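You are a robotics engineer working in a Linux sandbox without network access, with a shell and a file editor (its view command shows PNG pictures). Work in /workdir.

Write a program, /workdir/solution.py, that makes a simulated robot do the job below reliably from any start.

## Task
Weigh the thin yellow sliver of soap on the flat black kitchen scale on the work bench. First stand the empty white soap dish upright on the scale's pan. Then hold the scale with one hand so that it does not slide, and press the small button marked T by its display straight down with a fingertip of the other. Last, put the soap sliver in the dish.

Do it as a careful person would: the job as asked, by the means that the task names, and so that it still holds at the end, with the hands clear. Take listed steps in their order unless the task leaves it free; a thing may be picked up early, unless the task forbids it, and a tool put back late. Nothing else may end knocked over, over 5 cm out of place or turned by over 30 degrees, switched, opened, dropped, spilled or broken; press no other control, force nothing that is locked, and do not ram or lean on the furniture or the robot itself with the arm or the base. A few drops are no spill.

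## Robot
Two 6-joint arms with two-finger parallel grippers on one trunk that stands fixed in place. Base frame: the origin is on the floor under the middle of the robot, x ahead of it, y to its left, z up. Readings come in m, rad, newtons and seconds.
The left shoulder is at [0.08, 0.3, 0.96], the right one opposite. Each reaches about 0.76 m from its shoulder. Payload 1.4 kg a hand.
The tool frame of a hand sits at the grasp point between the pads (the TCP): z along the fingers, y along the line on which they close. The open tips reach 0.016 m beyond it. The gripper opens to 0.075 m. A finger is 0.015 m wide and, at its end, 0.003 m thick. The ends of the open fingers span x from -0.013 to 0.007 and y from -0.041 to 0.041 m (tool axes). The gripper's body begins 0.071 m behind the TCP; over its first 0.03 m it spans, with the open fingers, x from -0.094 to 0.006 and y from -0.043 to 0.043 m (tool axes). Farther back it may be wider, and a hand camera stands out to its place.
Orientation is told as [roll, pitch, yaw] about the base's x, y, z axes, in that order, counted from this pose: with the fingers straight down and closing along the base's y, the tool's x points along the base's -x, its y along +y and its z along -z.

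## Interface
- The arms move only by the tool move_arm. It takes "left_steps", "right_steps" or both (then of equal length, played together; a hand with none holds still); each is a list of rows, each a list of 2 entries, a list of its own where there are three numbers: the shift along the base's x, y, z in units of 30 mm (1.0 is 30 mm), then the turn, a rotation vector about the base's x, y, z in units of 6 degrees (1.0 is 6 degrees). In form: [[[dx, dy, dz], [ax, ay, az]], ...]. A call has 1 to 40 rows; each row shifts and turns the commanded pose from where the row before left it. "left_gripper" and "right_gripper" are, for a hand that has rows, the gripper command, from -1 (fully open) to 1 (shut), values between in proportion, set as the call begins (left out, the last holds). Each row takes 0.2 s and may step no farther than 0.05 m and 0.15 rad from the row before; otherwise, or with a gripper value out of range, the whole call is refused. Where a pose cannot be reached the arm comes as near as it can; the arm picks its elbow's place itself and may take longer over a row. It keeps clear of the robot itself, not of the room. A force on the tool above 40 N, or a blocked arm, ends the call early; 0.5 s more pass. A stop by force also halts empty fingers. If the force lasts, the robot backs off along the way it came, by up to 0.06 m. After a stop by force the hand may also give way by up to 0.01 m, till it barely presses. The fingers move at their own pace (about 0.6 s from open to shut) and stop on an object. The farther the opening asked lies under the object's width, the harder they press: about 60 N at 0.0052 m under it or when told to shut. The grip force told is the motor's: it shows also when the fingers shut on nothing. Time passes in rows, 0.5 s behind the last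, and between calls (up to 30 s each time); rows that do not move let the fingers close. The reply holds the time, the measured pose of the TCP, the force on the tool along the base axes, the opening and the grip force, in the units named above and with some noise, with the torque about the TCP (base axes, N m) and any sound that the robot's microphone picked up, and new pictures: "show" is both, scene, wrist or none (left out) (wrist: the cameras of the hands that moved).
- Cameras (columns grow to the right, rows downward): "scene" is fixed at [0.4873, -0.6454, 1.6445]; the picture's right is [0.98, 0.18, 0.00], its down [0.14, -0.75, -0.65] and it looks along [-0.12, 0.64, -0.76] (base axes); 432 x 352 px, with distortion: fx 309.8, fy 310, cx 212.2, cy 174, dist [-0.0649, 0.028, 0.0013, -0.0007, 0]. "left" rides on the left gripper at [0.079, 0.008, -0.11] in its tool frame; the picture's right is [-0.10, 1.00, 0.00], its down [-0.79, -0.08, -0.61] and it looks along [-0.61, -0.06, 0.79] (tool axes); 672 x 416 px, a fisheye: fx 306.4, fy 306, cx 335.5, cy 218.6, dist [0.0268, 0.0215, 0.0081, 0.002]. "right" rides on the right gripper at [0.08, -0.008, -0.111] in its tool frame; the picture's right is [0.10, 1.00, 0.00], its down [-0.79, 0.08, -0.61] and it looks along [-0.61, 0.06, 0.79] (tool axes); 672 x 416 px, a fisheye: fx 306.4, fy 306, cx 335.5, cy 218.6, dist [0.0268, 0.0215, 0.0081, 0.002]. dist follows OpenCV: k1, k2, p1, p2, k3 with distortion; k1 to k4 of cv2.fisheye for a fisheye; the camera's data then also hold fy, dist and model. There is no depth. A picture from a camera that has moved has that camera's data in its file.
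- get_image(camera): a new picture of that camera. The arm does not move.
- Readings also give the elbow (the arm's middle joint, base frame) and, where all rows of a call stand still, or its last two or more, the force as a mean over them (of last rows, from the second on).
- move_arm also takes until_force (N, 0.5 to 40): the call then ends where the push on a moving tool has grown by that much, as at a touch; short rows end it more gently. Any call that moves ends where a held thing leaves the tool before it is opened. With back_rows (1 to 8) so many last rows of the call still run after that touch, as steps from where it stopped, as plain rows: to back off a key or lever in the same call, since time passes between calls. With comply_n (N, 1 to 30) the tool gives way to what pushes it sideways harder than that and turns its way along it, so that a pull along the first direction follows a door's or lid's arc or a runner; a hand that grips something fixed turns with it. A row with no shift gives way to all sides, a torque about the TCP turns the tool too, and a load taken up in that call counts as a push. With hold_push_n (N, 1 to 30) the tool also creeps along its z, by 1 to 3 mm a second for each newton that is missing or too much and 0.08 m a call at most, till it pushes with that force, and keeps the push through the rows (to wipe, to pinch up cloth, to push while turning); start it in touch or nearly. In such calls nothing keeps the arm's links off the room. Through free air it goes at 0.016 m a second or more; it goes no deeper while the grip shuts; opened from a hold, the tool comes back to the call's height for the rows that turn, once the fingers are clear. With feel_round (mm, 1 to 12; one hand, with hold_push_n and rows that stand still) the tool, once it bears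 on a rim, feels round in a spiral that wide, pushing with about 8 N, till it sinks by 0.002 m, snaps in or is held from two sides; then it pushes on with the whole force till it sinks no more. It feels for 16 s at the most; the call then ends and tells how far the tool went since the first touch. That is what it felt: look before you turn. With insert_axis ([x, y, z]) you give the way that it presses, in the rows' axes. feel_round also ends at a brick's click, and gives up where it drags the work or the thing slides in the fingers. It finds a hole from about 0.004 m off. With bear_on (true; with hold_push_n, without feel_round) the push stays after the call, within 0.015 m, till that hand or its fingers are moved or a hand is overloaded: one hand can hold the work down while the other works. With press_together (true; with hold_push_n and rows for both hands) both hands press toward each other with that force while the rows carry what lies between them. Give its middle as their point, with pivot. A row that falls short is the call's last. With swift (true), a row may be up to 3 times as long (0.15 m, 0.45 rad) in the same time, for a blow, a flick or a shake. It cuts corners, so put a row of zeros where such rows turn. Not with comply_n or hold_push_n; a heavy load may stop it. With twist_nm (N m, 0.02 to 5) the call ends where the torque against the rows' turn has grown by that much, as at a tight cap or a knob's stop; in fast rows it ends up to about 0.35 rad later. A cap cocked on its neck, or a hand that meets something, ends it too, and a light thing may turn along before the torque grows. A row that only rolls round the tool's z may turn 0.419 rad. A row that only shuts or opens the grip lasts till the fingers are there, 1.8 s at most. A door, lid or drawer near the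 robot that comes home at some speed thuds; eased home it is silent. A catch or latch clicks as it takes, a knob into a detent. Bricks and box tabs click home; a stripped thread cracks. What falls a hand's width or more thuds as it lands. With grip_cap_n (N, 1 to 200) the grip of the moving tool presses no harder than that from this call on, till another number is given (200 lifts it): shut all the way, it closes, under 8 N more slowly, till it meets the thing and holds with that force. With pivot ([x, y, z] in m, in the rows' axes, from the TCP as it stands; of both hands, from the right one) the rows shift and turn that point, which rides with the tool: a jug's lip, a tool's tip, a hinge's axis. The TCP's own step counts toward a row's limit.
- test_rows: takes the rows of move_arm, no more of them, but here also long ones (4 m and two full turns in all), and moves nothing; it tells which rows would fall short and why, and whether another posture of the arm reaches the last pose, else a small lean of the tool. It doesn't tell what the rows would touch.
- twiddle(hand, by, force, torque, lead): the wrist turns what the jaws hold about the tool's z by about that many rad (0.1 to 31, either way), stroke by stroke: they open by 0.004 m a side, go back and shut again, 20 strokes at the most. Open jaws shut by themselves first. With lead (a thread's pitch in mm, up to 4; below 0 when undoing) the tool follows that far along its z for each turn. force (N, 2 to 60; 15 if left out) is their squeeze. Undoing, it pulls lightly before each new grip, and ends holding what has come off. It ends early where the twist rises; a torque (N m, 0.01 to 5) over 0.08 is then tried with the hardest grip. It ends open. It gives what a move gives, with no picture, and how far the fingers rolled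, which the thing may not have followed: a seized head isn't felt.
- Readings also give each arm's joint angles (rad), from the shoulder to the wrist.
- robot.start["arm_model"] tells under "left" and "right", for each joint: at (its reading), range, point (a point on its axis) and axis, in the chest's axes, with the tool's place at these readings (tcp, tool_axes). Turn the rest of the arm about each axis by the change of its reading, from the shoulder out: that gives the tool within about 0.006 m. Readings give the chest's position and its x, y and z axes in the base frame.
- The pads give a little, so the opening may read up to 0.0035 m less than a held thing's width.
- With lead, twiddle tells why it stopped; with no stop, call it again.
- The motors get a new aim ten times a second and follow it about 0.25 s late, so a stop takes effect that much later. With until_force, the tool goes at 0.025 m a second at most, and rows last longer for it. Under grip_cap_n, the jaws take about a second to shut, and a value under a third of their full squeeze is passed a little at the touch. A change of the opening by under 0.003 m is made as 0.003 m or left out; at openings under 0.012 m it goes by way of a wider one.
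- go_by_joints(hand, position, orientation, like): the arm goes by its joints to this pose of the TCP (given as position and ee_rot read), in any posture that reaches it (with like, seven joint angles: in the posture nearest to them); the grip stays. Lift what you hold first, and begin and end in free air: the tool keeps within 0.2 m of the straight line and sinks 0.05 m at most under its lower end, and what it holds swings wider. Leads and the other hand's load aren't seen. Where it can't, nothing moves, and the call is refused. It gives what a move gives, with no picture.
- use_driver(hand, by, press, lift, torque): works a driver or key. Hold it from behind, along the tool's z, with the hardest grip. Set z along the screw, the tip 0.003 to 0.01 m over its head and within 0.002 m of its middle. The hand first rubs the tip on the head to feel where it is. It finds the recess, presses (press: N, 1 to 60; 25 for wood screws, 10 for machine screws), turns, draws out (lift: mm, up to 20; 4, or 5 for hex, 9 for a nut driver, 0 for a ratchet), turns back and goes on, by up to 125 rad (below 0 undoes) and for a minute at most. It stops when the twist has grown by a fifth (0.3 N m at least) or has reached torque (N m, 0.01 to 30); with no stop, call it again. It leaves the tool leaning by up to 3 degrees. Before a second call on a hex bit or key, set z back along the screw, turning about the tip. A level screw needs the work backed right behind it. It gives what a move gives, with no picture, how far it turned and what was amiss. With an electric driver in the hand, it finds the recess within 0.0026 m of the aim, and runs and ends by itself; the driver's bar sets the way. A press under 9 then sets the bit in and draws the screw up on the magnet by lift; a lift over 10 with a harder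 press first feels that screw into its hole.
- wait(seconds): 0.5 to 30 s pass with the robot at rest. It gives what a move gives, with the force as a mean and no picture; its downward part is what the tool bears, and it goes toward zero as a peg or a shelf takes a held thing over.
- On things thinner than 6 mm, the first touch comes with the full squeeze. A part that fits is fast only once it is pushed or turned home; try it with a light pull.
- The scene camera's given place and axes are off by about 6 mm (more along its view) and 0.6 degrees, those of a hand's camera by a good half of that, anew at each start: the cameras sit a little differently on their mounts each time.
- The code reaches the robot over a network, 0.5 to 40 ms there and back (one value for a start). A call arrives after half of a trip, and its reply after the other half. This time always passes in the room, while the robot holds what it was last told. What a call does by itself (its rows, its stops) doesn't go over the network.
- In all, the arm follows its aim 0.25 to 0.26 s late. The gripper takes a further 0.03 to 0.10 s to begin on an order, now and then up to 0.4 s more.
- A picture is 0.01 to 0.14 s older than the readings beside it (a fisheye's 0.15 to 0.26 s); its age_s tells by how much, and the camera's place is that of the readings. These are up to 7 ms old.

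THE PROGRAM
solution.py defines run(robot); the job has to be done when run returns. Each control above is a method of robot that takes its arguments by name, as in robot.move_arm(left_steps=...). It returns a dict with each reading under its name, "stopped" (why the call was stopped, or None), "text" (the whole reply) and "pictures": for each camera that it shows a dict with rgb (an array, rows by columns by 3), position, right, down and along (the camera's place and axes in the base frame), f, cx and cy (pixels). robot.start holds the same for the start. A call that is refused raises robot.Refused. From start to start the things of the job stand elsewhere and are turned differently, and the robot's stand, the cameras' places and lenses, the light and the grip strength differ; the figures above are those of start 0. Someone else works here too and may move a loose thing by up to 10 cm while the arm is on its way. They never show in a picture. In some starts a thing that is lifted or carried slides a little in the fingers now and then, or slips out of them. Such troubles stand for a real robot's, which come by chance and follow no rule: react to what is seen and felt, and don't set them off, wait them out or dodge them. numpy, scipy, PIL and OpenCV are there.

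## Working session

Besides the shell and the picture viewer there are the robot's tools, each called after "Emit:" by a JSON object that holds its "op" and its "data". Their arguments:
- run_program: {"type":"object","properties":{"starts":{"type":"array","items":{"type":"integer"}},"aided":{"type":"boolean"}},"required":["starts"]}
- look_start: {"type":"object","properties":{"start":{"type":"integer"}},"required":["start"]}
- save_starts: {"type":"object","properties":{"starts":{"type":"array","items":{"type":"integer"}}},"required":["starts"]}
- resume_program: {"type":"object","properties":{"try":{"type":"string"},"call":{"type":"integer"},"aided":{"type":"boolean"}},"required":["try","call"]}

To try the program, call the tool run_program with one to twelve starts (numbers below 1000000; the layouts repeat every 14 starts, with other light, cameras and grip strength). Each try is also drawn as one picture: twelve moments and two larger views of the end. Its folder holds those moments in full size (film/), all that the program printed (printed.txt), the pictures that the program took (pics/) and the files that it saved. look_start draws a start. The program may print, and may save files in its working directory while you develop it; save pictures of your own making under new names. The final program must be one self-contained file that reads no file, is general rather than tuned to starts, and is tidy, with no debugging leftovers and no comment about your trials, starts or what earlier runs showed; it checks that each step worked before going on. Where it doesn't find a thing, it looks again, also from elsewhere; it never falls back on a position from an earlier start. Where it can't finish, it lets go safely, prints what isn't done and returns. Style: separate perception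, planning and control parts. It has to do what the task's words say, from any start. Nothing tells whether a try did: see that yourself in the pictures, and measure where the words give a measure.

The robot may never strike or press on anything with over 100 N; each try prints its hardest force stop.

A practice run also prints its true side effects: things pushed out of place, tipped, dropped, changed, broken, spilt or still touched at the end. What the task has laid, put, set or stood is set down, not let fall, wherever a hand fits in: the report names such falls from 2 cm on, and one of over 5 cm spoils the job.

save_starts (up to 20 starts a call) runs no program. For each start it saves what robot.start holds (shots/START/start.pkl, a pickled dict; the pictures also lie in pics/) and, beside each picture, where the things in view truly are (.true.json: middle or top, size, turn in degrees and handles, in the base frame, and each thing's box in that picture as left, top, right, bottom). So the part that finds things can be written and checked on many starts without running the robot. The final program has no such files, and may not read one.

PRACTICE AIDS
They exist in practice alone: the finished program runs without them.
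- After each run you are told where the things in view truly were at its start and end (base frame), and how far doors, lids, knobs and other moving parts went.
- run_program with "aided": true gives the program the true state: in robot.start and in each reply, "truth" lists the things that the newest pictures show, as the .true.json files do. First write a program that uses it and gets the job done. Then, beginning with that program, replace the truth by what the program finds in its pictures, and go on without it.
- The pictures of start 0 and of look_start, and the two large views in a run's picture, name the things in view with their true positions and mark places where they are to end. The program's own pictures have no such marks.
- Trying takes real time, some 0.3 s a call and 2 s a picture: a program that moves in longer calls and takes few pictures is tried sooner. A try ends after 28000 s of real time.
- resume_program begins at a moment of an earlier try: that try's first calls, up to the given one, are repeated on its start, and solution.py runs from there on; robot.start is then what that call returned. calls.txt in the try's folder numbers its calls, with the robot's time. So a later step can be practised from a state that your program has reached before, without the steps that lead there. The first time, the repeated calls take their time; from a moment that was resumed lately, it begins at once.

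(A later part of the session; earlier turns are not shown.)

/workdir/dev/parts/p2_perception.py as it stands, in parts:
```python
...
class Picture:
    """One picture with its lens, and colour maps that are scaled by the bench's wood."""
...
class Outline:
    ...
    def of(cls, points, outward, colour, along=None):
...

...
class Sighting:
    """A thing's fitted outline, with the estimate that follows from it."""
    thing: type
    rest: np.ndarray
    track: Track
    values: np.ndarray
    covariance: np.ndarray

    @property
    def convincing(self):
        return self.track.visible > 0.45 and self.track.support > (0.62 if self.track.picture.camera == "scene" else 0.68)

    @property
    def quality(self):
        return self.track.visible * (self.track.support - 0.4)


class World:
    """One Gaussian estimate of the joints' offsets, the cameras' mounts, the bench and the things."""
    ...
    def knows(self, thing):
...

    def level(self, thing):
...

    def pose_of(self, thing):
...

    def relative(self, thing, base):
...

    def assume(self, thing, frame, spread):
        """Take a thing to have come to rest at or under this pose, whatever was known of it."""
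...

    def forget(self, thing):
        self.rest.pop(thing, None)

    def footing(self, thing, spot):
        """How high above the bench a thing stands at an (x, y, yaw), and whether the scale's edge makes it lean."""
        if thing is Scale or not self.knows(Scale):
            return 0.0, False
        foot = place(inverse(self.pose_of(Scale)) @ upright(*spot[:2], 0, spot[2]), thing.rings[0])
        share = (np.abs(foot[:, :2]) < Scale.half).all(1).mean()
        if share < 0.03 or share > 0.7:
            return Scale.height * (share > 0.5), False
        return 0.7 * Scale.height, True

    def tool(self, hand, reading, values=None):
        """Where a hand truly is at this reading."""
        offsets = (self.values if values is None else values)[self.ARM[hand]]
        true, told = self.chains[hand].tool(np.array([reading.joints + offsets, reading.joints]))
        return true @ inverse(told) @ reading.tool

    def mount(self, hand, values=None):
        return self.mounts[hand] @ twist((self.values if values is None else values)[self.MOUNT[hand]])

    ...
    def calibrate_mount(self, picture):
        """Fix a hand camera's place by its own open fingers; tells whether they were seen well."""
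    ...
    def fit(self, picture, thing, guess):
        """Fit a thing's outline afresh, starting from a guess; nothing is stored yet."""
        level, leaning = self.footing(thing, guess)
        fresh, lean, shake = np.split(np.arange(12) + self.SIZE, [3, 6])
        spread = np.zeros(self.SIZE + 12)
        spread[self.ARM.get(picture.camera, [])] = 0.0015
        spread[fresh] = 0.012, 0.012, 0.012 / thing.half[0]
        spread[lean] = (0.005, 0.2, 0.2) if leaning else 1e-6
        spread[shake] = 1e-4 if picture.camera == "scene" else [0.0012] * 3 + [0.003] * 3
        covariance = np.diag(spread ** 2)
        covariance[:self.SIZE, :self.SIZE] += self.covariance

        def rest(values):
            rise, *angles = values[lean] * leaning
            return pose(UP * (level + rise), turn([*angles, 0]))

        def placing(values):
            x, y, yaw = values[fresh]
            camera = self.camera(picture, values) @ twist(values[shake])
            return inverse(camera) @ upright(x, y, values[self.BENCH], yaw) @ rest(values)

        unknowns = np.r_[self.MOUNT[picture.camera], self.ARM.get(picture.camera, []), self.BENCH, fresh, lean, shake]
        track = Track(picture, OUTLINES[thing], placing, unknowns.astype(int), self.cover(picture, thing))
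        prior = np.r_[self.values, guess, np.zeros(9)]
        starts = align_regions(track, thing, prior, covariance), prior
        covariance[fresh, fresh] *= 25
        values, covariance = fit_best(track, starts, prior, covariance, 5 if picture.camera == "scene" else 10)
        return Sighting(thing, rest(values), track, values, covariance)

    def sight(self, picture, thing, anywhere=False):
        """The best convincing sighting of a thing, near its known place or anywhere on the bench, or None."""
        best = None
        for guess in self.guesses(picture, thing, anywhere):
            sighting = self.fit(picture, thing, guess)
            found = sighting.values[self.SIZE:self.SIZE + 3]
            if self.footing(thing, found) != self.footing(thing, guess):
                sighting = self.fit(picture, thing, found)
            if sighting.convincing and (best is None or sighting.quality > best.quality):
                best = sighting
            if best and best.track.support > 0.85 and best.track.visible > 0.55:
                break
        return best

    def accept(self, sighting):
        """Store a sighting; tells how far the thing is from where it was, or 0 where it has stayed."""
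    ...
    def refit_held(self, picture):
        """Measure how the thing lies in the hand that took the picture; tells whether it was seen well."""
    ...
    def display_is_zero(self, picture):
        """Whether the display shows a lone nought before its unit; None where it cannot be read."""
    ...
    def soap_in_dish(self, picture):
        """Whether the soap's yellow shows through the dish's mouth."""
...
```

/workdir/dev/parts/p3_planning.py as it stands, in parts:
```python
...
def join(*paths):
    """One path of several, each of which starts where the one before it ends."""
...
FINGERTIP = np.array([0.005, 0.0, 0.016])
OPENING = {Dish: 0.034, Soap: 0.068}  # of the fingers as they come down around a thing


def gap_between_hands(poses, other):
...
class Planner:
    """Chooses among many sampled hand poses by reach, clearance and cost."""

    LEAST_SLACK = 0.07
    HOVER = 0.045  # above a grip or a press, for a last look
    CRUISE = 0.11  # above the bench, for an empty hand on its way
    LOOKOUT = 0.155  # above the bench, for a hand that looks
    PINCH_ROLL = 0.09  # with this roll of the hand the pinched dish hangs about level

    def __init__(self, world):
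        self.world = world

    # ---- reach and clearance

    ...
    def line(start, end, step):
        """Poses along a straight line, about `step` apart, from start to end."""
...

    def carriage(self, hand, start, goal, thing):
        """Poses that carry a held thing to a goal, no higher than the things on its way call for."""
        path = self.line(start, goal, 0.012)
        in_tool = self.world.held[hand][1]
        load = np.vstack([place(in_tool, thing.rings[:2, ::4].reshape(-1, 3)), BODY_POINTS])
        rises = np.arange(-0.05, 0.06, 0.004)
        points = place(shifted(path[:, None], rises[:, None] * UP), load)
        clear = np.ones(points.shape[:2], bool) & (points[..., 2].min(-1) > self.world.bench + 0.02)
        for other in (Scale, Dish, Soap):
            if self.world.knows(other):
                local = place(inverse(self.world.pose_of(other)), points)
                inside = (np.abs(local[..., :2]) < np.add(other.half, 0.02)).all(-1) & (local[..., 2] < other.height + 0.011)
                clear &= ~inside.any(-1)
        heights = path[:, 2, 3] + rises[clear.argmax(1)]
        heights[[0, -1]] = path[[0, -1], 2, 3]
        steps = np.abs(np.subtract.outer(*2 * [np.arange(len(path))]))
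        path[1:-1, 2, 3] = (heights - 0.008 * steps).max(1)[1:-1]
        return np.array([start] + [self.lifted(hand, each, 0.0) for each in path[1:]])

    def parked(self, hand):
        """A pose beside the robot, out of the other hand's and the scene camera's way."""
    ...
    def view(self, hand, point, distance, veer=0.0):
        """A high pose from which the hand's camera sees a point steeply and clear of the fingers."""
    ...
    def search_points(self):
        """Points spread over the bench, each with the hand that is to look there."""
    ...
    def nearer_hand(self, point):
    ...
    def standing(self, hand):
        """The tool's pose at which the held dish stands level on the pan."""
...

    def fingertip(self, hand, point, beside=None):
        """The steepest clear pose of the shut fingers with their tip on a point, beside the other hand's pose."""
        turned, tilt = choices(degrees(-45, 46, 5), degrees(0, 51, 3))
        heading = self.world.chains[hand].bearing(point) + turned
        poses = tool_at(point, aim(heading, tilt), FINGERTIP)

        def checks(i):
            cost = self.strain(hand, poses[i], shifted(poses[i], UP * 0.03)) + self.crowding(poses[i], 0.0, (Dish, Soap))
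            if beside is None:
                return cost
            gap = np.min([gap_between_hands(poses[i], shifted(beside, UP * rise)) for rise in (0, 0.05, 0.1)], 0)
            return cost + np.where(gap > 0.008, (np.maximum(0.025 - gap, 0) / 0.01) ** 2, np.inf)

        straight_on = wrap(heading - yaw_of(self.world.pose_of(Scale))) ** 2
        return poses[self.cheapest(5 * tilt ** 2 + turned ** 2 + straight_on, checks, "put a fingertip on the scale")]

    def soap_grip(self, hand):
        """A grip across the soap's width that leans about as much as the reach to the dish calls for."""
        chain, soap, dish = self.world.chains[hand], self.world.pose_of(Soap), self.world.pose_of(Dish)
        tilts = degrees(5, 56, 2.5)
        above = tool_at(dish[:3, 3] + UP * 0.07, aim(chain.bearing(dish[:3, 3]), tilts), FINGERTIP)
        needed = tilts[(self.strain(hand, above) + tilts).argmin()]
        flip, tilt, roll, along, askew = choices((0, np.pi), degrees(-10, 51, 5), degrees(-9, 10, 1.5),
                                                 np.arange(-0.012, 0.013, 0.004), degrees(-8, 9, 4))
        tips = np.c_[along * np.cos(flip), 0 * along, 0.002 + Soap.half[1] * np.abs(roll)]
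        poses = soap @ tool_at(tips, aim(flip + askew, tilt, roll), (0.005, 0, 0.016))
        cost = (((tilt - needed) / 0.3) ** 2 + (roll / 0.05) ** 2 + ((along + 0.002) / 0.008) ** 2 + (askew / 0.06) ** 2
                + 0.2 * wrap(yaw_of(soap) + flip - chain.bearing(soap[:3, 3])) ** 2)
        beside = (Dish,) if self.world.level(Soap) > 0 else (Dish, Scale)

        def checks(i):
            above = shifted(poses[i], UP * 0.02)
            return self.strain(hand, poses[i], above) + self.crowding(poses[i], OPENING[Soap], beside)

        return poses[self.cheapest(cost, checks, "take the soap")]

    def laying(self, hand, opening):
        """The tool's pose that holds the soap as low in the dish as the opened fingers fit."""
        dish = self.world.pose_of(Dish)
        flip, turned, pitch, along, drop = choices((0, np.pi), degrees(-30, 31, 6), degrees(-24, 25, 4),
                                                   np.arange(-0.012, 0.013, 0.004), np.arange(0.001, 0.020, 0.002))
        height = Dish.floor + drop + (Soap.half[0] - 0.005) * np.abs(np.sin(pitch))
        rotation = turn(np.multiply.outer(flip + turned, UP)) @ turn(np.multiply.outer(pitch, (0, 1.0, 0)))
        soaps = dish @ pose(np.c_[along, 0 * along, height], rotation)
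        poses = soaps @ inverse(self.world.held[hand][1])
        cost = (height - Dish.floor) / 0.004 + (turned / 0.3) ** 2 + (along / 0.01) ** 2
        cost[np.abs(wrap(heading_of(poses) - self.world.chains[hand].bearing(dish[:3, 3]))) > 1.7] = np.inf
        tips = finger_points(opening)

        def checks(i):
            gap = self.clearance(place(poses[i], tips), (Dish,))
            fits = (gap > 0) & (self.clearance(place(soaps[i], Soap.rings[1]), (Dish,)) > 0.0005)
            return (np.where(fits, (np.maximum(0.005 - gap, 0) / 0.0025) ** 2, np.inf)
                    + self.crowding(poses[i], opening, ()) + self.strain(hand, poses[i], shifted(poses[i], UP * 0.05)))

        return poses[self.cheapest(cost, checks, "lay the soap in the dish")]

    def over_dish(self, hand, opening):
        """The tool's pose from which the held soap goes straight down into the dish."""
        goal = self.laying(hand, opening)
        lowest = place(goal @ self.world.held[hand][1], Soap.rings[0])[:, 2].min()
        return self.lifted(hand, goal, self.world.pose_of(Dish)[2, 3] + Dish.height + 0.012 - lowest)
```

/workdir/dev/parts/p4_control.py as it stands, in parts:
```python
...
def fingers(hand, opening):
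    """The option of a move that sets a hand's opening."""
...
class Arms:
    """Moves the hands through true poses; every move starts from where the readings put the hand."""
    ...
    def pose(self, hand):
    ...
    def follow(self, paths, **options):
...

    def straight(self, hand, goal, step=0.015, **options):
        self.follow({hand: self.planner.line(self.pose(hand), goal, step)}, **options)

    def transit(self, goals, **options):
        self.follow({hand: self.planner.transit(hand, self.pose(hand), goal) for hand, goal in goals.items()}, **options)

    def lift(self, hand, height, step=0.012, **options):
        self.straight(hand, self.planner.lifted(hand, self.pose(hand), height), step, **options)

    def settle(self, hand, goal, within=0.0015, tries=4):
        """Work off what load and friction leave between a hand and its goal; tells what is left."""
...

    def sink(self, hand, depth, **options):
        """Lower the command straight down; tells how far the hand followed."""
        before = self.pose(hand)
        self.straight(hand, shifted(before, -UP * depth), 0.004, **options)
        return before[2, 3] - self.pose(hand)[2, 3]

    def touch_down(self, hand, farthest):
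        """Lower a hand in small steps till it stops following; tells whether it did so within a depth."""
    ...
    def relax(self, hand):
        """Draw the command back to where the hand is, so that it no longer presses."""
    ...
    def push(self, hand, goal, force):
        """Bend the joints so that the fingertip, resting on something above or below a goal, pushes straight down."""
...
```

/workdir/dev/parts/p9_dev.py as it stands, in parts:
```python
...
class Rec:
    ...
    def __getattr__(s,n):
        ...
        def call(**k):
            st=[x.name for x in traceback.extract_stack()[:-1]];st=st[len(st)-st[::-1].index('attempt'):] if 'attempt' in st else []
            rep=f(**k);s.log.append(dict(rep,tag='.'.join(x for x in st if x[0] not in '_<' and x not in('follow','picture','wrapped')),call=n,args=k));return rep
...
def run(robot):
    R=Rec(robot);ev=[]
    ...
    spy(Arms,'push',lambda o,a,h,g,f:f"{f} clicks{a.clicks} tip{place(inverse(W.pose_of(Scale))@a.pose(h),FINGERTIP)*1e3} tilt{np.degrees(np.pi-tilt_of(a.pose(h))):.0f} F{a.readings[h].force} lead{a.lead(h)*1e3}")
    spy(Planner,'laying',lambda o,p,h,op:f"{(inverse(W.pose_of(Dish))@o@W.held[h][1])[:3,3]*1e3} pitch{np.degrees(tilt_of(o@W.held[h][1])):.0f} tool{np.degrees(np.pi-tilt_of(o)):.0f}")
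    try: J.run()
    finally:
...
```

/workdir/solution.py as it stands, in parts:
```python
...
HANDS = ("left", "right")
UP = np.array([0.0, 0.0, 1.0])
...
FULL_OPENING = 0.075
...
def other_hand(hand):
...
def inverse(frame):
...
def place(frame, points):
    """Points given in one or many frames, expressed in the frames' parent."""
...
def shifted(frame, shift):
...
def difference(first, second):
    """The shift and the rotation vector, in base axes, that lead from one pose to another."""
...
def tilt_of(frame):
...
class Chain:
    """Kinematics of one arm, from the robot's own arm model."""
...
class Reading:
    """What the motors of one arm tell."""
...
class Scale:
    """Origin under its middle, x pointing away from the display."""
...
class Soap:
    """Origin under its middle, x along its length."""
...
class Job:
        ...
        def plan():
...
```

View /workdir/dev/w.png

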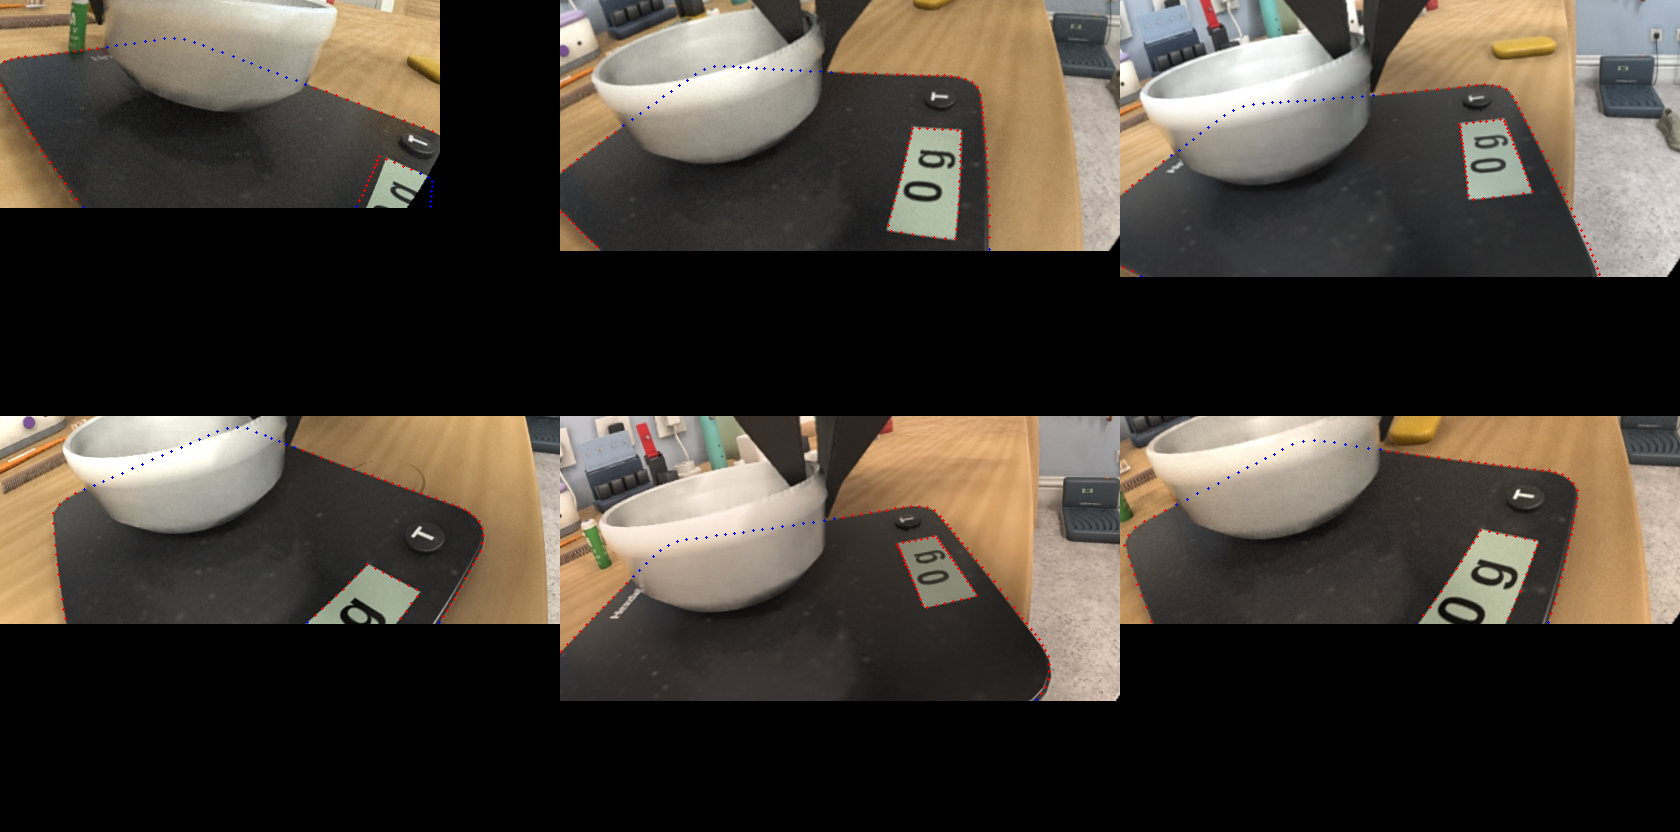

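```bash
cd /workdir/dev; cat > parts/p5_job.py <<'E'
# ======================================================================================
# The job: its steps, the check after each of them, and what to do when one fails
# ======================================================================================

class Trouble(Exception):
    """A step did not work out."""


MISHAPS = (Trouble, NoWay, Stopped)
VIEW_DISTANCE = {Scale: 0.27, Dish: 0.22, Soap: 0.22}
GRIP_WIDTH = {Dish: (0.002, 0.016), Soap: (0.030, 0.050)}
GRIP_FORCE = {Dish: 200, Soap: 18}
HOLD_FORCE = 9.0
PRESS_FORCES = (7, 10, 14, 19, 25, 32)


class Job:
    MOST_STEPS = 16

    def __init__(self, robot):
        chains = {hand: Chain(robot.start, hand) for hand in HANDS}
        readings = {hand: Reading.of(robot.start, hand, chains[hand]) for hand in HANDS}
        pictures = {hand: Picture(hand, robot.start["pictures"][hand], readings) for hand in HANDS}
        self.world = World(chains, pictures)
        self.planner = Planner(self.world)
        self.arms = Arms(robot, self.world, self.planner)
        self.uncalibrated = [hand for hand in HANDS if not self.world.calibrate_mount(pictures[hand])]
        self.picture = None  # the one in which a thing was last seen
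        self.taken_from = {}  # by hand: its pose when it took what it holds
        self.stood = self.pressed = self.tared = False

    # ---- looking

    def see(self, picture, thing, anywhere=False):
        """Look for a thing in a picture; tells how far it has moved, or None where it is not seen."""
        sighting = self.world.sight(picture, thing, anywhere)
        if sighting is None:
            return None
        self.picture = picture
        return self.world.accept(sighting)

    def confirm(self, picture, thing):
        """See a thing in a picture, or else with the scene camera; tells how far it has moved."""
        moved = self.see(picture, thing)
        if moved is None:
            moved = self.see(self.arms.picture("scene"), thing)
        if moved is None:
            raise Trouble(f"the {thing.name} is not where it was")
        return moved

    def look(self, hand, thing):
        """See a thing from near by, if need be from several sides; tells whether it was there."""
        for veer in (0.0, 0.0, 0.5, -0.5):
            self.visit(hand, self.planner.view(hand, self.world.pose_of(thing)[:3, 3], VIEW_DISTANCE[thing], veer))
            moved = self.see(self.arms.picture(hand), thing)
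            if moved is not None and moved < 0.04:
                return True
        return False

    def leads(self, thing):
        """Goes through all ways of spotting a thing, and yields whenever it has a place for it."""
        if self.world.knows(thing):
            yield
        self.world.forget(thing)
        self.park(*HANDS)
        if self.see(self.arms.picture("scene"), thing, anywhere=True) is not None:
            yield
        for hand, point in self.planner.search_points():
            self.world.forget(thing)
            self.visit(hand, self.planner.view(hand, point, 0.3))
            if self.see(self.arms.picture(hand), thing, anywhere=True) is not None:
                yield

    def find(self, thing, hand=None):
        """Have a close look at a thing, wherever it is, with a given hand or the nearer one; tells which."""
        for _ in self.leads(thing):
            chosen = hand or self.planner.nearer_hand(self.world.pose_of(thing)[:3, 3])
            if self.look(chosen, thing):
                return chosen
        self.world.forget(thing)
        raise Trouble(f"the {thing.name} was not found")

    def reads_zero(self, hand):
        """Whether the display shows zero, from the last picture or else from better places."""
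        zero = self.world.display_is_zero(self.picture)
        for veer in (0.0, -0.4, 0.4):
            if zero is None:
                self.visit(hand, self.planner.view(hand, place(self.world.pose_of(Scale), Scale.display), 0.22, veer))
                if self.see(self.arms.picture(hand), Scale) is not None:
                    zero = self.world.display_is_zero(self.picture)
        if zero is None:
            raise Trouble("the display could not be read")
        return zero

    # ---- moving and handling

    def park(self, *hands):
        goals = {hand: self.planner.parked(hand) for hand in hands}
        goals = {hand: goal for hand, goal in goals.items()
                 if np.linalg.norm(difference(self.arms.pose(hand), goal)[0]) > 0.05}
        if goals:
            self.arms.transit(goals)

    def visit(self, hand, goal, opening=FULL_OPENING):
        """Take an empty hand to a pose, with the other one out of its way."""
        self.park(other_hand(hand))
        self.arms.transit({hand: goal}, **fingers(hand, opening))

    def hover(self, hand, thing, plan):
        """Bring the fingers over the grip that `plan` gives, and see the thing from there; tells the grip."""
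        for _ in range(4):
            grip = plan(hand)
            on_thing = inverse(self.world.pose_of(thing)) @ grip
            self.visit(hand, self.planner.lifted(hand, grip, Planner.HOVER), OPENING[thing])
            moved = self.see(self.arms.picture(hand), thing)
            if moved is None:
                self.find(thing, hand)
            elif moved < 0.008:
                return self.world.pose_of(thing) @ on_thing
        raise Trouble(f"the {thing.name} was not seen under the fingers")

    def take(self, hand, thing, plan):
        """Grip a thing and lift it a little."""
        grip = self.hover(hand, thing, plan)
        above = shifted(grip, UP * 0.007 * (thing is Soap))
        self.arms.straight(hand, above, 0.008)
        if self.arms.settle(hand, above, 0.002, 3) > 0.007:
            raise Trouble(f"the fingers did not get down around the {thing.name}")
        if thing is Soap:
            self.arms.touch_down(hand, 0.014)
            self.arms.relax(hand)
        low, high = GRIP_WIDTH[thing]
        if not low < self.arms.grip(hand, 0.0, GRIP_FORCE[thing]) < high:
            raise Trouble(f"the fingers did not close on the {thing.name}")
        self.taken_from[hand] = self.arms.pose(hand)
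        self.world.pick_up(hand, thing, self.arms.pose(hand), grip)
        lifted = self.planner.lifted(hand, self.arms.pose(hand), 0.028)
        self.arms.straight(hand, lifted, 0.007)
        self.arms.settle(hand, lifted, 0.004, 2)
        self.check_load(hand)

    def holds(self, hand):
        return hand in self.world.held and self.arms.readings[hand].opening > GRIP_WIDTH[self.world.held[hand][0]][0]

    def check_load(self, hand):
        """Make sure that the hand still has its thing, and see how it lies in the fingers; gives the picture."""
        if not self.holds(hand):
            raise Trouble(f"the {self.world.held[hand][0].name} slipped out")
        picture = self.arms.picture(hand)
        self.world.refit_held(picture)
        return picture

    def carry(self, hand, goal):
        self.arms.follow({hand: self.planner.carriage(hand, self.arms.pose(hand), goal)})
        self.arms.settle(hand, goal, 0.003, 2)
        return self.check_load(hand)

    def bring(self, hand, target, plan):
        """Carry what a hand holds to the pose that `plan` gives, till the thing it goes to is seen there."""
        for _ in range(4):
            if self.confirm(self.carry(hand, plan(hand)), target) < 0.01:
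                return
        raise Trouble(f"the {target.name} was not seen under the load")

    def release(self, hand, margin):
        """Let go of a thing where it is, and draw the fingers up out of it."""
        self.world.put_down(hand, self.arms.pose(hand))
        self.arms.grip(hand, self.arms.readings[hand].opening + margin)
        self.arms.lift(hand, 0.055)

    def set_down(self, hand, goal):
        """Lower what a hand holds till it bears on something, and let go of it."""
        self.arms.straight(hand, shifted(goal, UP * 0.008), 0.006)
        if not self.arms.touch_down(hand, 0.04):
            raise Trouble("nothing was felt under the load")
        self.arms.relax(hand)
        self.release(hand, 0.016)

    def touch_scale(self, hand, goal):
        """Bring a fingertip down on the scale."""
        above = shifted(goal, UP * 0.010)
        self.arms.straight(hand, above, 0.008)
        self.arms.settle(hand, above, 0.0015, 3)
        if not self.arms.touch_down(hand, 0.020):
            raise Trouble(f"the {hand} fingertip did not meet the scale")

    def clear_hands(self):
        """Put back what is held, and take both hands up and away."""
        for hand in HANDS:
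            if self.holds(hand):
                self.carry(hand, self.planner.lifted(hand, self.taken_from[hand], 0.028))
                self.set_down(hand, self.taken_from[hand])
            elif hand in self.world.held:
                self.release(hand, 0.0)
            elif self.arms.pose(hand)[2, 3] < self.world.bench + 0.08:
                self.arms.relax(hand)
                self.arms.grip(hand, self.arms.readings[hand].opening + 0.012)
        for hand in sorted(HANDS, key=lambda hand: tilt_of(self.arms.pose(hand)), reverse=True):
            self.park(hand)

    def withdraw(self):
        for _ in range(3):
            try:
                return self.clear_hands()
            except MISHAPS as mishap:
                print("While withdrawing:", mishap)

    # ---- the steps

    def survey(self):
        self.park(*HANDS)
        for hand in self.uncalibrated:
            self.world.calibrate_mount(self.arms.picture(hand))
        picture = self.arms.picture("scene")
        for thing in (Scale, Dish, Soap):
            self.see(picture, thing, anywhere=True)

    def stand_dish(self):
        self.find(Scale, self.planner.nearer_hand(self.world.pose_of(Dish)[:3, 3]) if self.world.knows(Dish) else None)
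        hand = self.find(Dish)
        self.take(hand, Dish, self.planner.dish_grip)
        self.bring(hand, Scale, self.planner.over_pan)
        self.set_down(hand, self.planner.standing(hand))

    def tare(self):
        presser = self.planner.presser()
        holder = other_hand(presser)
        self.hold_scale(holder)
        self.press_button(presser)
        self.park(presser)
        self.arms.relax(holder)
        self.arms.lift(holder, 0.04)
        self.pressed = True

    def hold_scale(self, hand):
        self.find(Scale, hand)
        self.visit(hand, self.planner.lifted(hand, self.planner.holding(hand), 0.07), 0.0)
        picture = self.arms.picture(hand)
        if any((self.see(picture, thing) or 0.0) > 0.012 for thing in (Scale, Dish)):
            raise Trouble("the scale or the dish was moved")
        hold = self.planner.holding(hand)
        self.touch_scale(hand, hold)
        self.arms.push(hand, hold, HOLD_FORCE)
        astray = place(self.arms.pose(hand), FINGERTIP) - place(hold, FINGERTIP)
        if np.linalg.norm(astray) > 0.014 or self.arms.readings[hand].force[2] < HOLD_FORCE / 2:
            raise Trouble("the holding hand does not bear on the scale")

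    def press_button(self, hand):
        press = self.planner.pressing(hand)
        on_scale = inverse(self.world.pose_of(Scale)) @ press
        self.arms.transit({hand: self.planner.lifted(hand, press, 0.035)}, **fingers(hand, 0.0))
        if self.confirm(self.arms.picture(hand), Scale) > 0.012:
            raise Trouble("the scale was moved")
        press, clicks = self.world.pose_of(Scale) @ on_scale, self.arms.clicks
        self.touch_scale(hand, press)
        for force in PRESS_FORCES:
            self.arms.push(hand, press, force)
            if self.arms.clicks > clicks:
                break
        self.arms.relax(hand)
        self.arms.lift(hand, 0.035)
        if self.arms.clicks == clicks:
            raise Trouble("the button did not click")

    def lay_soap(self):
        hand = self.find(Soap)
        self.take(hand, Soap, self.planner.soap_grip)
        self.bring(hand, Dish, self.planner.over_dish)
        if not self.world.dish_on_pan():
            raise Trouble("the dish was moved from its place on the pan")
        goal = self.planner.laying(hand)
        for height in (0.03, 0.0):
            self.arms.straight(hand, shifted(goal, UP * height), 0.006)
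            self.arms.settle(hand, shifted(goal, UP * height), 0.0015, 2)
        self.release(hand, LETTING_GO)

    # ---- the whole

    def due_step(self):
        """Look at the scale, the dish and the display, and tell which step is due; None where all is done."""
        if not self.world.knows(Scale):
            self.find(Scale)
        hand = self.planner.presser()
        self.find(Scale, hand)
        if not self.world.knows(Dish) or self.see(self.picture, Dish) is None:
            self.find(Dish)
        filled = self.world.soap_in_dish(self.picture)
        self.stood = self.world.dish_on_pan()
        if not self.stood:
            if not filled and not self.world.on_scale(Soap):
                self.pressed = self.tared = False
            return self.stand_dish
        if not self.tared:
            self.tared = self.pressed and self.reads_zero(hand)
        if not self.tared:
            return self.tare
        return None if filled and not self.reads_zero(hand) else self.lay_soap

    def run(self):
        planned = [self.survey, self.stand_dish]
        for _ in range(self.MOST_STEPS):
            try:
                step = planned.pop(0) if planned else self.due_step()
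                if step is None:
                    self.withdraw()
                    print("Done: the soap lies in the dish on the tared scale.")
                    return
                step()
            except MISHAPS as mishap:
                print("Trouble:", mishap)
                self.withdraw()
        self.withdraw()
        steps = {"stand the dish on the pan": self.stood, "hold the scale and press T": self.tared,
                 "put the soap in the dish": False}
        print("Not done:", "; ".join(name for name, done in steps.items() if not done))


def run(robot):
    Job(robot).run()
E
python - <<'E'
p='parts/p2_perception.py';s=open(p).read()
s=s.replace('''    def forget(self, thing):
        self.rest.pop(thing, None)
''','''    def forget(self, thing):
        self.rest.pop(thing, None)

    def pick_up(self, hand, thing, tool, meant):
        """Note a grip made at a tool pose; the closing fingers centre the thing as in the grip that was meant."""
        in_tool = inverse(tool) @ self.pose_of(thing)
        in_tool[1, 3] = (inverse(meant) @ self.pose_of(thing))[1, 3]
        self.held[hand] = thing, in_tool
        self.forget(thing)

    def put_down(self, hand, tool):
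        thing, in_tool = self.held.pop(hand)
        self.assume(thing, tool @ in_tool, 0.01)

    def on_scale(self, thing):
        return self.knows(thing) and self.level(thing) > 0

    def dish_on_pan(self):
        dish = self.relative(Dish, Scale)
        return np.abs(dish[:3, 3] - Scale.pan).max() < 0.022 and self.on_scale(Dish) and tilt_of(dish) < 0.05
''')
s=s.replace('''    covariance: np.ndarray

    @property
    def convincing(self):
        return self.track.visible > 0.45 and self.track.support > (0.62 if self.track.picture.camera == "scene" else 0.68)
''','''    covariance: np.ndarray
    expected: bool

    @property
    def convincing(self):
        needed = 0.62 if self.track.picture.camera == "scene" else 0.68
        if self.track.visible > 0.45:
            return self.track.support > needed
        return self.expected and self.track.visible > 0.3 and self.track.support > needed + 0.1
''')
s=s.replace('''        return Sighting(thing, rest(values), track, values, covariance)
''','''        expected = self.knows(thing) and np.hypot(*(values[fresh] - values[self.THING[thing]])[:2]) < 0.008
        return Sighting(thing, rest(values), track, values, covariance, expected)
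''')
s=s.replace("            if best and best.track.support > 0.85 and best.track.visible > 0.55:","            if best and (best.expected or best.track.support > 0.85 and best.track.visible > 0.55):")
open(p,'w').write(s)

p='parts/p3_planning.py';s=open(p).read()
s=s.replace("OPENING = {Dish: 0.034, Soap: 0.068}  # of the fingers as they come down around a thing\n","OPENING = {Dish: 0.034, Soap: 0.068}  # of the fingers as they come down around a thing\nLETTING_GO = 0.007  # by which the fingers open inside the dish\n")
s=s.replace('''    def carriage(self, hand, start, goal, thing):
''','''    def carriage(self, hand, start, goal):
''').replace("        in_tool = self.world.held[hand][1]\n        load =","        thing, in_tool = self.world.held[hand]\n        load =")
s=s.replace("(local[..., 2] < other.height + 0.011)","(local[..., 2] < other.height + self.HEADROOM)")
s=s.replace("rises = np.arange(-0.05, 0.06, 0.004)","rises = np.arange(-0.05, 0.07, 0.002)")
s=s.replace("    CRUISE = 0.11 ","    HEADROOM = 0.017  # between a carried thing and what it passes over\n    CRUISE = 0.11 ")
s=s.replace('''    def fingertip(self, hand, point, beside=None):''','''    def over_pan(self, hand):
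        return shifted(self.standing(hand), UP * self.HEADROOM)

    def presser(self):
        """The hand on the button's side of the scale."""
        scale = self.world.pose_of(Scale)
        return HANDS[int(place(scale, Scale.button)[1] < place(scale, Scale.ledge)[1])]

    def pressing(self, hand):
        return self.fingertip(hand, place(self.world.pose_of(Scale), Scale.button))

    def holding(self, hand):
        return self.fingertip(hand, place(self.world.pose_of(Scale), Scale.ledge), self.pressing(other_hand(hand)))

    def fingertip(self, hand, point, beside=None):''')
s=s.replace("beside = (Dish,) if self.world.level(Soap) > 0 else (Dish, Scale)","beside = (Dish,) if self.world.on_scale(Soap) else (Dish, Scale)")
s=s.replace('''    def laying(self, hand, opening):
        """The tool's pose that holds the soap as low in the dish as the opened fingers fit."""
        dish = self.world.pose_of(Dish)
''','''    def laying(self, hand):
        """The tool's pose that holds the soap as low in the dish as the opened fingers fit."""
        dish, opening = self.world.pose_of(Dish), 2 * Soap.half[1] + LETTING_GO
''')
s=s.replace("def over_dish(self, hand, opening):","def over_dish(self, hand):").replace("goal = self.laying(hand, opening)","goal = self.laying(hand)").replace("Dish.height + 0.012 - lowest","Dish.height + self.HEADROOM - lowest")
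open(p,'w').write(s)

p='parts/p4_control.py';s=open(p).read()
s=s.replace('''        self.follow({hand: self.planner.transit(hand, self.pose(hand), goal) for hand, goal in goals.items()}, **options)

    def lift(self, hand, height, step=0.012, **options):
        self.straight(hand, self.planner.lifted(hand, self.pose(hand), height), step, **options)
''','''        """Go to poses by the planner's ways, and come to rest there."""
        paths = {hand: self.planner.transit(hand, self.pose(hand), goal) for hand, goal in goals.items()}
        self.follow(paths, rest=3, **options)

    def lift(self, hand, height):
        self.straight(hand, self.planner.lifted(hand, self.pose(hand), height), 0.008)
''')
s=s.replace('''    def straight(self, hand, goal, step=0.015, **options):
        self.follow({hand: self.planner.line(self.pose(hand), goal, step)}, **options)
''','''    def straight(self, hand, goal, step):
        self.follow({hand: self.planner.line(self.pose(hand), goal, step)})
''')
s=s.replace("def sink(self, hand, depth, **options):","def sink(self, hand, depth):").replace("-UP * depth), 0.004, **options)","-UP * depth), 0.004)")
open(p,'w').write(s)

p='parts/p9_dev.py';s=open(p).read()
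s=s.replace("""st=st[len(st)-st[::-1].index('attempt'):] if 'attempt' in st else []""","""st=st[len(st)-st[::-1].index('run'):]""")
s=s.replace("lambda o,p,h,op:","lambda o,p,h:")
open(p,'w').write(s)
E
cat parts/p[1-59]_*.py > ../solution.py; python -c "import ast;ast.parse(open('../solution.py').read())"; cat mock.py | head -50
```

```text
import pickle,json,sys,runpy,numpy as np
from scipy.spatial.transform import Rotation as Ro
class Mock:
    class Refused(Exception): pass
    def __init__(s,n):
        s.start=pickle.load(open(f'/workdir/shots/{n}/start.pkl','rb'));s.start['truth']=json.load(open(f'/workdir/shots/{n}/pics/000_scene.true.json'))['things'];s.cur=dict(s.start)
    def move_arm(s,**k):
        s.cur=dict(s.cur)
        for h in('left','right'):
            rows=k.get(h+'_steps',[]);assert len(rows)<=40
            for d,a in rows:
                assert np.linalg.norm(d)*.03<=.05 and np.radians(np.linalg.norm(a)*6)<=.15
                s.cur[h+'_position']=list(np.array(s.cur[h+'_position'])+np.array(d)*.03)
                s.cur[h+'_ee_rot']=list((Ro.from_rotvec(np.radians(np.array(a)*6))*Ro.from_euler('xyz',s.cur[h+'_ee_rot'])).as_euler('xyz'))
        return s.cur
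    def get_image(s,camera): return s.cur
    def wait(s,seconds): return s.cur
if __name__=='__main__':
    import os;f=runpy.run_path('/workdir/solution.py')['run'];os.chdir('/tmp');f(Mock(int(sys.argv[1])));print('mock ok')
```

Emit:
{"op": "run_program", "data": {"starts": [7,8,9,10,11,12], "aided": true}}

```text
start 7: the program ran to its end; ended at 162 s after 102 calls; force stops 0; side effects: none; picture: runs/010_start7/film.png
truly, at the start (base frame, m): soap dish middle [0.362, 0.23, 0.883], turned -161.0 degrees; kitchen scale pan top [0.488, -0.02, 0.878], turned -90.0 degrees; kitchen scale middle [0.47, -0.02, 0.869], turned -90.0 degrees; kitchen scale tare button middle [0.384, -0.075, 0.879], slid to -0.0 (shut 0.0, open 0.002); soap sliver middle [0.42, -0.251, 0.866], turned -115.0 degrees; soap dish top [0.362, 0.23, 0.865], turned -161.0 degrees; folded glasses middle [0.61, 0.39, 0.881], turned -98.0 degrees; measuring jug middle [0.65, 0.2, 0.932], turned -170.0 degrees; gum shield middle [0.713, 0.306, 0.867], turned 110.0 degrees; silver bangle middle [0.72, 0.4, 0.865], turned 90.0 degrees; ultrasonic start button middle [0.797, 0.32, 0.91], slid to -0.0 (shut 0.0, open 0.003); rechargeable battery middle [0.6, -0.17, 0.885], turned 90.0 degrees; rechargeable battery middle [0.62, -0.22, 0.885], turned 90.0 degrees; rechargeable battery middle [0.62, -0.02, 0.885], turned 90.0 degrees; carbon monoxide alarm middle [0.651, -0.331, 0.899], turned -100.0 degrees; refill pot middle [0.63, -0.46, 0.9], turned 90.0 degrees
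truly, at the end (base frame, m): soap dish middle [0.498, -0.008, 0.901], turned -147.0 degrees; kitchen scale pan top [0.488, -0.02, 0.878], turned -90.0 degrees; kitchen scale middle [0.47, -0.02, 0.869], turned -90.0 degrees; kitchen scale tare button middle [0.384, -0.075, 0.879], slid to -0.0 (shut 0.0, open 0.002); soap sliver middle [0.5, -0.009, 0.888], turned -148.0 degrees; soap dish top [0.498, -0.008, 0.883], turned -147.0 degrees; folded glasses middle [0.61, 0.39, 0.881], turned -98.0 degrees; refill pot middle [0.63, -0.46, 0.9], turned 90.0 degrees; travel pot middle [0.61, -0.545, 0.892], turned 90.0 degrees; carbon monoxide alarm middle [0.651, -0.331, 0.899], turned -100.0 degrees
truly, parts that move: kitchen scale tare button slides from 0 (shut) to 2 (open) mm: -0 at the start, -0 to 2 on the way, -0 at the end; ultrasonic start button slides from 0 (shut) to 3 (open) mm: -0 at the start, -0 to -0 on the way, -0 at the end; dental drawer slides from 0 (shut) to 350 (open) mm: 0 at the start, 0 to 0 on the way, 0 at the end; alarm test button slides from 0 (shut) to 3 (open) mm: -0 at the start, -0 to -0 on the way, -0 at the end; ultrasonic cleaner lid turns from 0 (shut) to 105 (open) degrees: -0 at the start, -0 to -0 on the way, -0 at the end; steriliser button slides from 0 (shut) to 3 (open) mm: -0 at the start, -0 to -0 on the way, -0 at the end; alarm battery cover turns from 0 (shut) to 165 (open) degrees: 165 at the start, 165 to 165 on the way, 165 at the end; teal toothbrush button slides from 0 (shut) to 3 (open) mm: -0 at the start, -0 to -0 on the way, -0 at the end
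Done: the soap lies in the dish on the tared scale.

start 8: the program ran to its end; ended at 147 s after 90 calls; force stops 0; side effects: none; picture: runs/010_start8/film.png
truly, at the start (base frame, m): soap dish middle [0.509, 0.152, 0.883], turned -2.0 degrees; kitchen scale pan top [0.588, -0.02, 0.878], turned -90.0 degrees; kitchen scale middle [0.57, -0.02, 0.869], turned -90.0 degrees; kitchen scale tare button middle [0.484, -0.075, 0.879], slid to -0.0 (shut 0.0, open 0.002); soap sliver middle [0.529, -0.185, 0.866], turned -22.0 degrees; soap dish top [0.509, 0.152, 0.865], turned -2.0 degrees; folded glasses middle [0.71, 0.39, 0.881], turned -98.0 degrees; rechargeable battery middle [0.7, -0.17, 0.885], turned 90.0 degrees; rechargeable battery middle [0.72, -0.22, 0.885], turned 90.0 degrees; carbon monoxide alarm middle [0.751, -0.331, 0.899], turned -100.0 degrees; alarm test button middle [0.753, -0.312, 0.937], slid to -0.0 (shut 0.0, open 0.003); refill pot middle [0.73, -0.46, 0.9], turned 90.0 degrees; rechargeable battery middle [0.72, -0.12, 0.885], turned 90.0 degrees; measuring jug middle [0.75, 0.2, 0.932], turned -170.0 degrees; rechargeable battery middle [0.7, -0.07, 0.885], turned 90.0 degrees; travel pot middle [0.71, -0.545, 0.892], turned 90.0 degrees
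truly, at the end (base frame, m): soap dish middle [0.595, -0.02, 0.901], turned 24.0 degrees; kitchen scale pan top [0.588, -0.02, 0.878], turned -90.0 degrees; kitchen scale middle [0.57, -0.02, 0.869], turned -90.0 degrees; kitchen scale tare button middle [0.484, -0.075, 0.879], slid to -0.0 (shut 0.0, open 0.002); soap sliver middle [0.598, -0.019, 0.888], turned 26.0 degrees; soap dish top [0.595, -0.02, 0.883], turned 24.0 degrees
truly, parts that move: kitchen scale tare button slides from 0 (shut) to 2 (open) mm: -0 at the start, -0 to 2 on the way, -0 at the end; alarm test button slides from 0 (shut) to 3 (open) mm: -0 at the start, -0 to -0 on the way, -0 at the end; dental drawer slides from 0 (shut) to 350 (open) mm: 0 at the start, 0 to 0 on the way, 0 at the end; alarm battery contact slides from 0 (shut) to 2 (open) mm: -0 at the start, -0 to -0 on the way, -0 at the end; alarm battery cover turns from 0 (shut) to 165 (open) degrees: 165 at the start, 165 to 165 on the way, 165 at the end; tester probe arm turns from 0 (shut) to 105 (open) degrees: 100 at the start, 100 to 100 on the way, 100 at the end
Done: the soap lies in the dish on the tared scale.

start 9: the program ran to its end; ended at 142 s after 90 calls; force stops 0; side effects: none; picture: runs/010_start9/film.png
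truly, at the start (base frame, m): soap dish middle [0.458, 0.232, 0.883], turned -23.0 degrees; kitchen scale pan top [0.503, -0.071, 0.878], turned -78.0 degrees; kitchen scale middle [0.485, -0.075, 0.869], turned -78.0 degrees; kitchen scale tare button middle [0.413, -0.147, 0.879], slid to -0.0 (shut 0.0, open 0.002); soap sliver middle [0.46, -0.292, 0.866], turned -106.0 degrees; soap dish top [0.458, 0.232, 0.865], turned -23.0 degrees; rechargeable battery middle [0.65, -0.22, 0.885], turned 90.0 degrees; rechargeable battery middle [0.67, -0.27, 0.885], turned 90.0 degrees; rechargeable battery middle [0.67, -0.17, 0.885], turned 90.0 degrees; carbon monoxide alarm middle [0.701, -0.381, 0.899], turned -100.0 degrees; rechargeable battery middle [0.65, -0.12, 0.885], turned 90.0 degrees; alarm test button middle [0.703, -0.362, 0.937], slid to -0.0 (shut 0.0, open 0.003); folded glasses middle [0.66, 0.34, 0.881], turned -98.0 degrees; refill pot middle [0.68, -0.51, 0.9], turned 90.0 degrees; rechargeable battery middle [0.67, -0.07, 0.885], turned 90.0 degrees; dental drawer middle [0.532, -0.05, 0.665], slid to 0.0 (shut 0.0, open 0.35)
truly, at the end (base frame, m): soap dish middle [0.506, -0.073, 0.901], turned 21.0 degrees; kitchen scale pan top [0.503, -0.071, 0.878], turned -78.0 degrees; kitchen scale middle [0.485, -0.075, 0.869], turned -78.0 degrees; kitchen scale tare button middle [0.413, -0.147, 0.879], slid to -0.0 (shut 0.0, open 0.002); soap sliver middle [0.509, -0.072, 0.888], turned -157.0 degrees; soap dish top [0.506, -0.073, 0.883], turned 21.0 degrees; folded glasses middle [0.66, 0.34, 0.881], turned -98.0 degrees
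truly, parts that move: kitchen scale tare button slides from 0 (shut) to 2 (open) mm: -0 at the start, -0 to 2 on the way, -0 at the end; alarm test button slides from 0 (shut) to 3 (open) mm: -0 at the start, -0 to -0 on the way, -0 at the end; dental drawer slides from 0 (shut) to 350 (open) mm: 0 at the start, 0 to 0 on the way, 0 at the end; ultrasonic start button slides from 0 (shut) to 3 (open) mm: -0 at the start, -0 to -0 on the way, -0 at the end; alarm battery contact slides from 0 (shut) to 2 (open) mm: -0 at the start, -0 to -0 on the way, -0 at the end; alarm battery cover turns from 0 (shut) to 165 (open) degrees: 165 at the start, 165 to 165 on the way, 165 at the end
Done: the soap lies in the dish on the tared scale.

start 10: the program ran to its end; ended at 144 s after 93 calls; force stops 0; side effects: none; picture: runs/010_start10/film.png
truly, at the start (base frame, m): soap dish middle [0.507, 0.18, 0.883], turned -62.0 degrees; kitchen scale pan top [0.555, -0.017, 0.878], turned -77.0 degrees; kitchen scale middle [0.537, -0.021, 0.869], turned -77.0 degrees; kitchen scale tare button middle [0.466, -0.094, 0.879], slid to -0.0 (shut 0.0, open 0.002); soap sliver middle [0.519, -0.181, 0.866], turned -132.0 degrees; soap dish top [0.507, 0.18, 0.865], turned -62.0 degrees; folded glasses middle [0.71, 0.39, 0.881], turned -98.0 degrees; rechargeable battery middle [0.7, -0.17, 0.885], turned 90.0 degrees; rechargeable battery middle [0.72, -0.22, 0.885], turned 90.0 degrees; carbon monoxide alarm middle [0.751, -0.331, 0.899], turned -100.0 degrees; alarm test button middle [0.753, -0.312, 0.937], slid to -0.0 (shut 0.0, open 0.003); refill pot middle [0.73, -0.46, 0.9], turned 90.0 degrees; rechargeable battery middle [0.72, -0.12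, 0.885], turned 90.0 degrees; measuring jug middle [0.75, 0.2, 0.932], turned -170.0 degrees; rechargeable battery middle [0.7, -0.07, 0.885], turned 90.0 degrees; travel pot middle [0.71, -0.545, 0.892], turned 90.0 degrees
truly, at the end (base frame, m): soap dish middle [0.554, -0.018, 0.901], turned -147.0 degrees; kitchen scale pan top [0.555, -0.017, 0.878], turned -77.0 degrees; kitchen scale middle [0.537, -0.021, 0.869], turned -77.0 degrees; kitchen scale tare button middle [0.466, -0.094, 0.879], slid to -0.0 (shut 0.0, open 0.002); soap sliver middle [0.555, -0.017, 0.888], turned -144.0 degrees; soap dish top [0.554, -0.018, 0.883], turned -147.0 degrees
truly, parts that move: kitchen scale tare button slides from 0 (shut) to 2 (open) mm: -0 at the start, -0 to 2 on the way, -0 at the end; alarm test button slides from 0 (shut) to 3 (open) mm: -0 at the start, -0 to -0 on the way, -0 at the end; dental drawer slides from 0 (shut) to 350 (open) mm: 0 at the start, 0 to 0 on the way, 0 at the end; alarm battery contact slides from 0 (shut) to 2 (open) mm: -0 at the start, -0 to -0 on the way, -0 at the end; alarm battery cover turns from 0 (shut) to 165 (open) degrees: 165 at the start, 165 to 165 on the way, 165 at the end
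Done: the soap lies in the dish on the tared scale.

start 11: the program ran to its end; ended at 142 s after 91 calls; force stops 0; side effects: none; picture: runs/010_start11/film.png
truly, at the start (base frame, m): soap dish middle [0.5, 0.258, 0.883], turned 4.0 degrees; kitchen scale pan top [0.491, -0.016, 0.878], turned -85.0 degrees; kitchen scale middle [0.473, -0.018, 0.869], turned -85.0 degrees; kitchen scale tare button middle [0.392, -0.081, 0.879], slid to -0.0 (shut 0.0, open 0.002); soap sliver middle [0.556, -0.245, 0.866], turned 58.0 degrees; soap dish top [0.5, 0.258, 0.865], turned 4.0 degrees; folded glasses middle [0.66, 0.39, 0.881], turned -98.0 degrees; rechargeable battery middle [0.67, -0.22, 0.885], turned 90.0 degrees; rechargeable battery middle [0.65, -0.17, 0.885], turned 90.0 degrees; carbon monoxide alarm middle [0.701, -0.331, 0.899], turned -100.0 degrees; alarm test button middle [0.703, -0.312, 0.937], slid to -0.0 (shut 0.0, open 0.003); refill pot middle [0.68, -0.46, 0.9], turned 90.0 degrees; rechargeable battery middle [0.67, -0.12, 0.885], turned 90.0 degrees; measuring jug middle [0.7, 0.2, 0.932], turned -170.0 degrees; rechargeable battery middle [0.65, -0.07, 0.885], turned 90.0 degrees; travel pot middle [0.66, -0.545, 0.892], turned 90.0 degrees
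truly, at the end (base frame, m): soap dish middle [0.49, -0.017, 0.901], turned 30.0 degrees; kitchen scale pan top [0.491, -0.016, 0.878], turned -85.0 degrees; kitchen scale middle [0.473, -0.018, 0.869], turned -85.0 degrees; kitchen scale tare button middle [0.392, -0.081, 0.879], slid to -0.0 (shut 0.0, open 0.002); soap sliver middle [0.493, -0.016, 0.888], turned 31.0 degrees; soap dish top [0.49, -0.017, 0.883], turned 30.0 degrees; folded glasses middle [0.66, 0.39, 0.881], turned -98.0 degrees
truly, parts that move: kitchen scale tare button slides from 0 (shut) to 2 (open) mm: -0 at the start, -0 to 2 on the way, -0 at the end; alarm test button slides from 0 (shut) to 3 (open) mm: -0 at the start, -0 to -0 on the way, -0 at the end; dental drawer slides from 0 (shut) to 350 (open) mm: 0 at the start, 0 to 0 on the way, 0 at the end; ultrasonic start button slides from 0 (shut) to 3 (open) mm: -0 at the start, -0 to -0 on the way, -0 at the end; alarm battery contact slides from 0 (shut) to 2 (open) mm: -0 at the start, -0 to -0 on the way, -0 at the end; alarm battery cover turns from 0 (shut) to 165 (open) degrees: 165 at the start, 165 to 165 on the way, 165 at the end; teal toothbrush button slides from 0 (shut) to 3 (open) mm: -0 at the start, -0 to -0 on the way, -0 at the end
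Done: the soap lies in the dish on the tared scale.

start 12: the program ran to its end; ended at 143 s after 89 calls; force stops 0; side effects: none; picture: runs/010_start12/film.png
truly, at the start (base frame, m): soap dish middle [0.464, 0.206, 0.883], turned 7.0 degrees; kitchen scale pan top [0.588, -0.02, 0.878], turned -90.0 degrees; kitchen scale middle [0.57, -0.02, 0.869], turned -90.0 degrees; kitchen scale tare button middle [0.484, -0.075, 0.879], slid to -0.0 (shut 0.0, open 0.002); soap sliver middle [0.425, -0.257, 0.866], turned -139.0 degrees; soap dish top [0.464, 0.206, 0.865], turned 7.0 degrees; folded glasses middle [0.71, 0.39, 0.881], turned -98.0 degrees; measuring jug middle [0.75, 0.2, 0.932], turned -170.0 degrees; dental drawer middle [0.582, 0.0, 0.665], slid to 0.0 (shut 0.0, open 0.35); rechargeable battery middle [0.7, -0.17, 0.885], turned 90.0 degrees; gum shield middle [0.813, 0.306, 0.867], turned 110.0 degrees; rechargeable battery middle [0.72, -0.22, 0.885], turned 90.0 degrees; pegs drawer middle [0.582, 0.62, 0.665], slid to 0.0 (shut 0.0, open 0.35); silver bangle middle [0.82, 0.4, 0.865], turned 90.0 degrees; carbon monoxide alarm middle [0.751, -0.331, 0.899], turned -100.0 degrees; alarm test button middle [0.753, -0.312, 0.937], slid to -0.0 (shut 0.0, open 0.003)
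truly, at the end (base frame, m): soap dish middle [0.591, -0.025, 0.901], turned 24.0 degrees; kitchen scale pan top [0.588, -0.02, 0.878], turned -90.0 degrees; kitchen scale middle [0.57, -0.02, 0.869], turned -90.0 degrees; kitchen scale tare button middle [0.484, -0.075, 0.879], slid to -0.0 (shut 0.0, open 0.002); soap sliver middle [0.591, -0.026, 0.888], turned -152.0 degrees; soap dish top [0.591, -0.025, 0.883], turned 24.0 degrees
truly, parts that move: kitchen scale tare button slides from 0 (shut) to 2 (open) mm: -0 at the start, -0 to 2 on the way, -0 at the end; dental drawer slides from 0 (shut) to 350 (open) mm: 0 at the start, 0 to 0 on the way, 0 at the end; pegs drawer slides from 0 (shut) to 350 (open) mm: 0 at the start, 0 to 0 on the way, 0 at the end; alarm test button slides from 0 (shut) to 3 (open) mm: -0 at the start, -0 to -0 on the way, -0 at the end; alarm battery contact slides from 0 (shut) to 2 (open) mm: -0 at the start, -0 to -0 on the way, -0 at the end; alarm battery cover turns from 0 (shut) to 165 (open) degrees: 165 at the start, 165 to 165 on the way, 165 at the end
Done: the soap lies in the dish on the tared scale.
```

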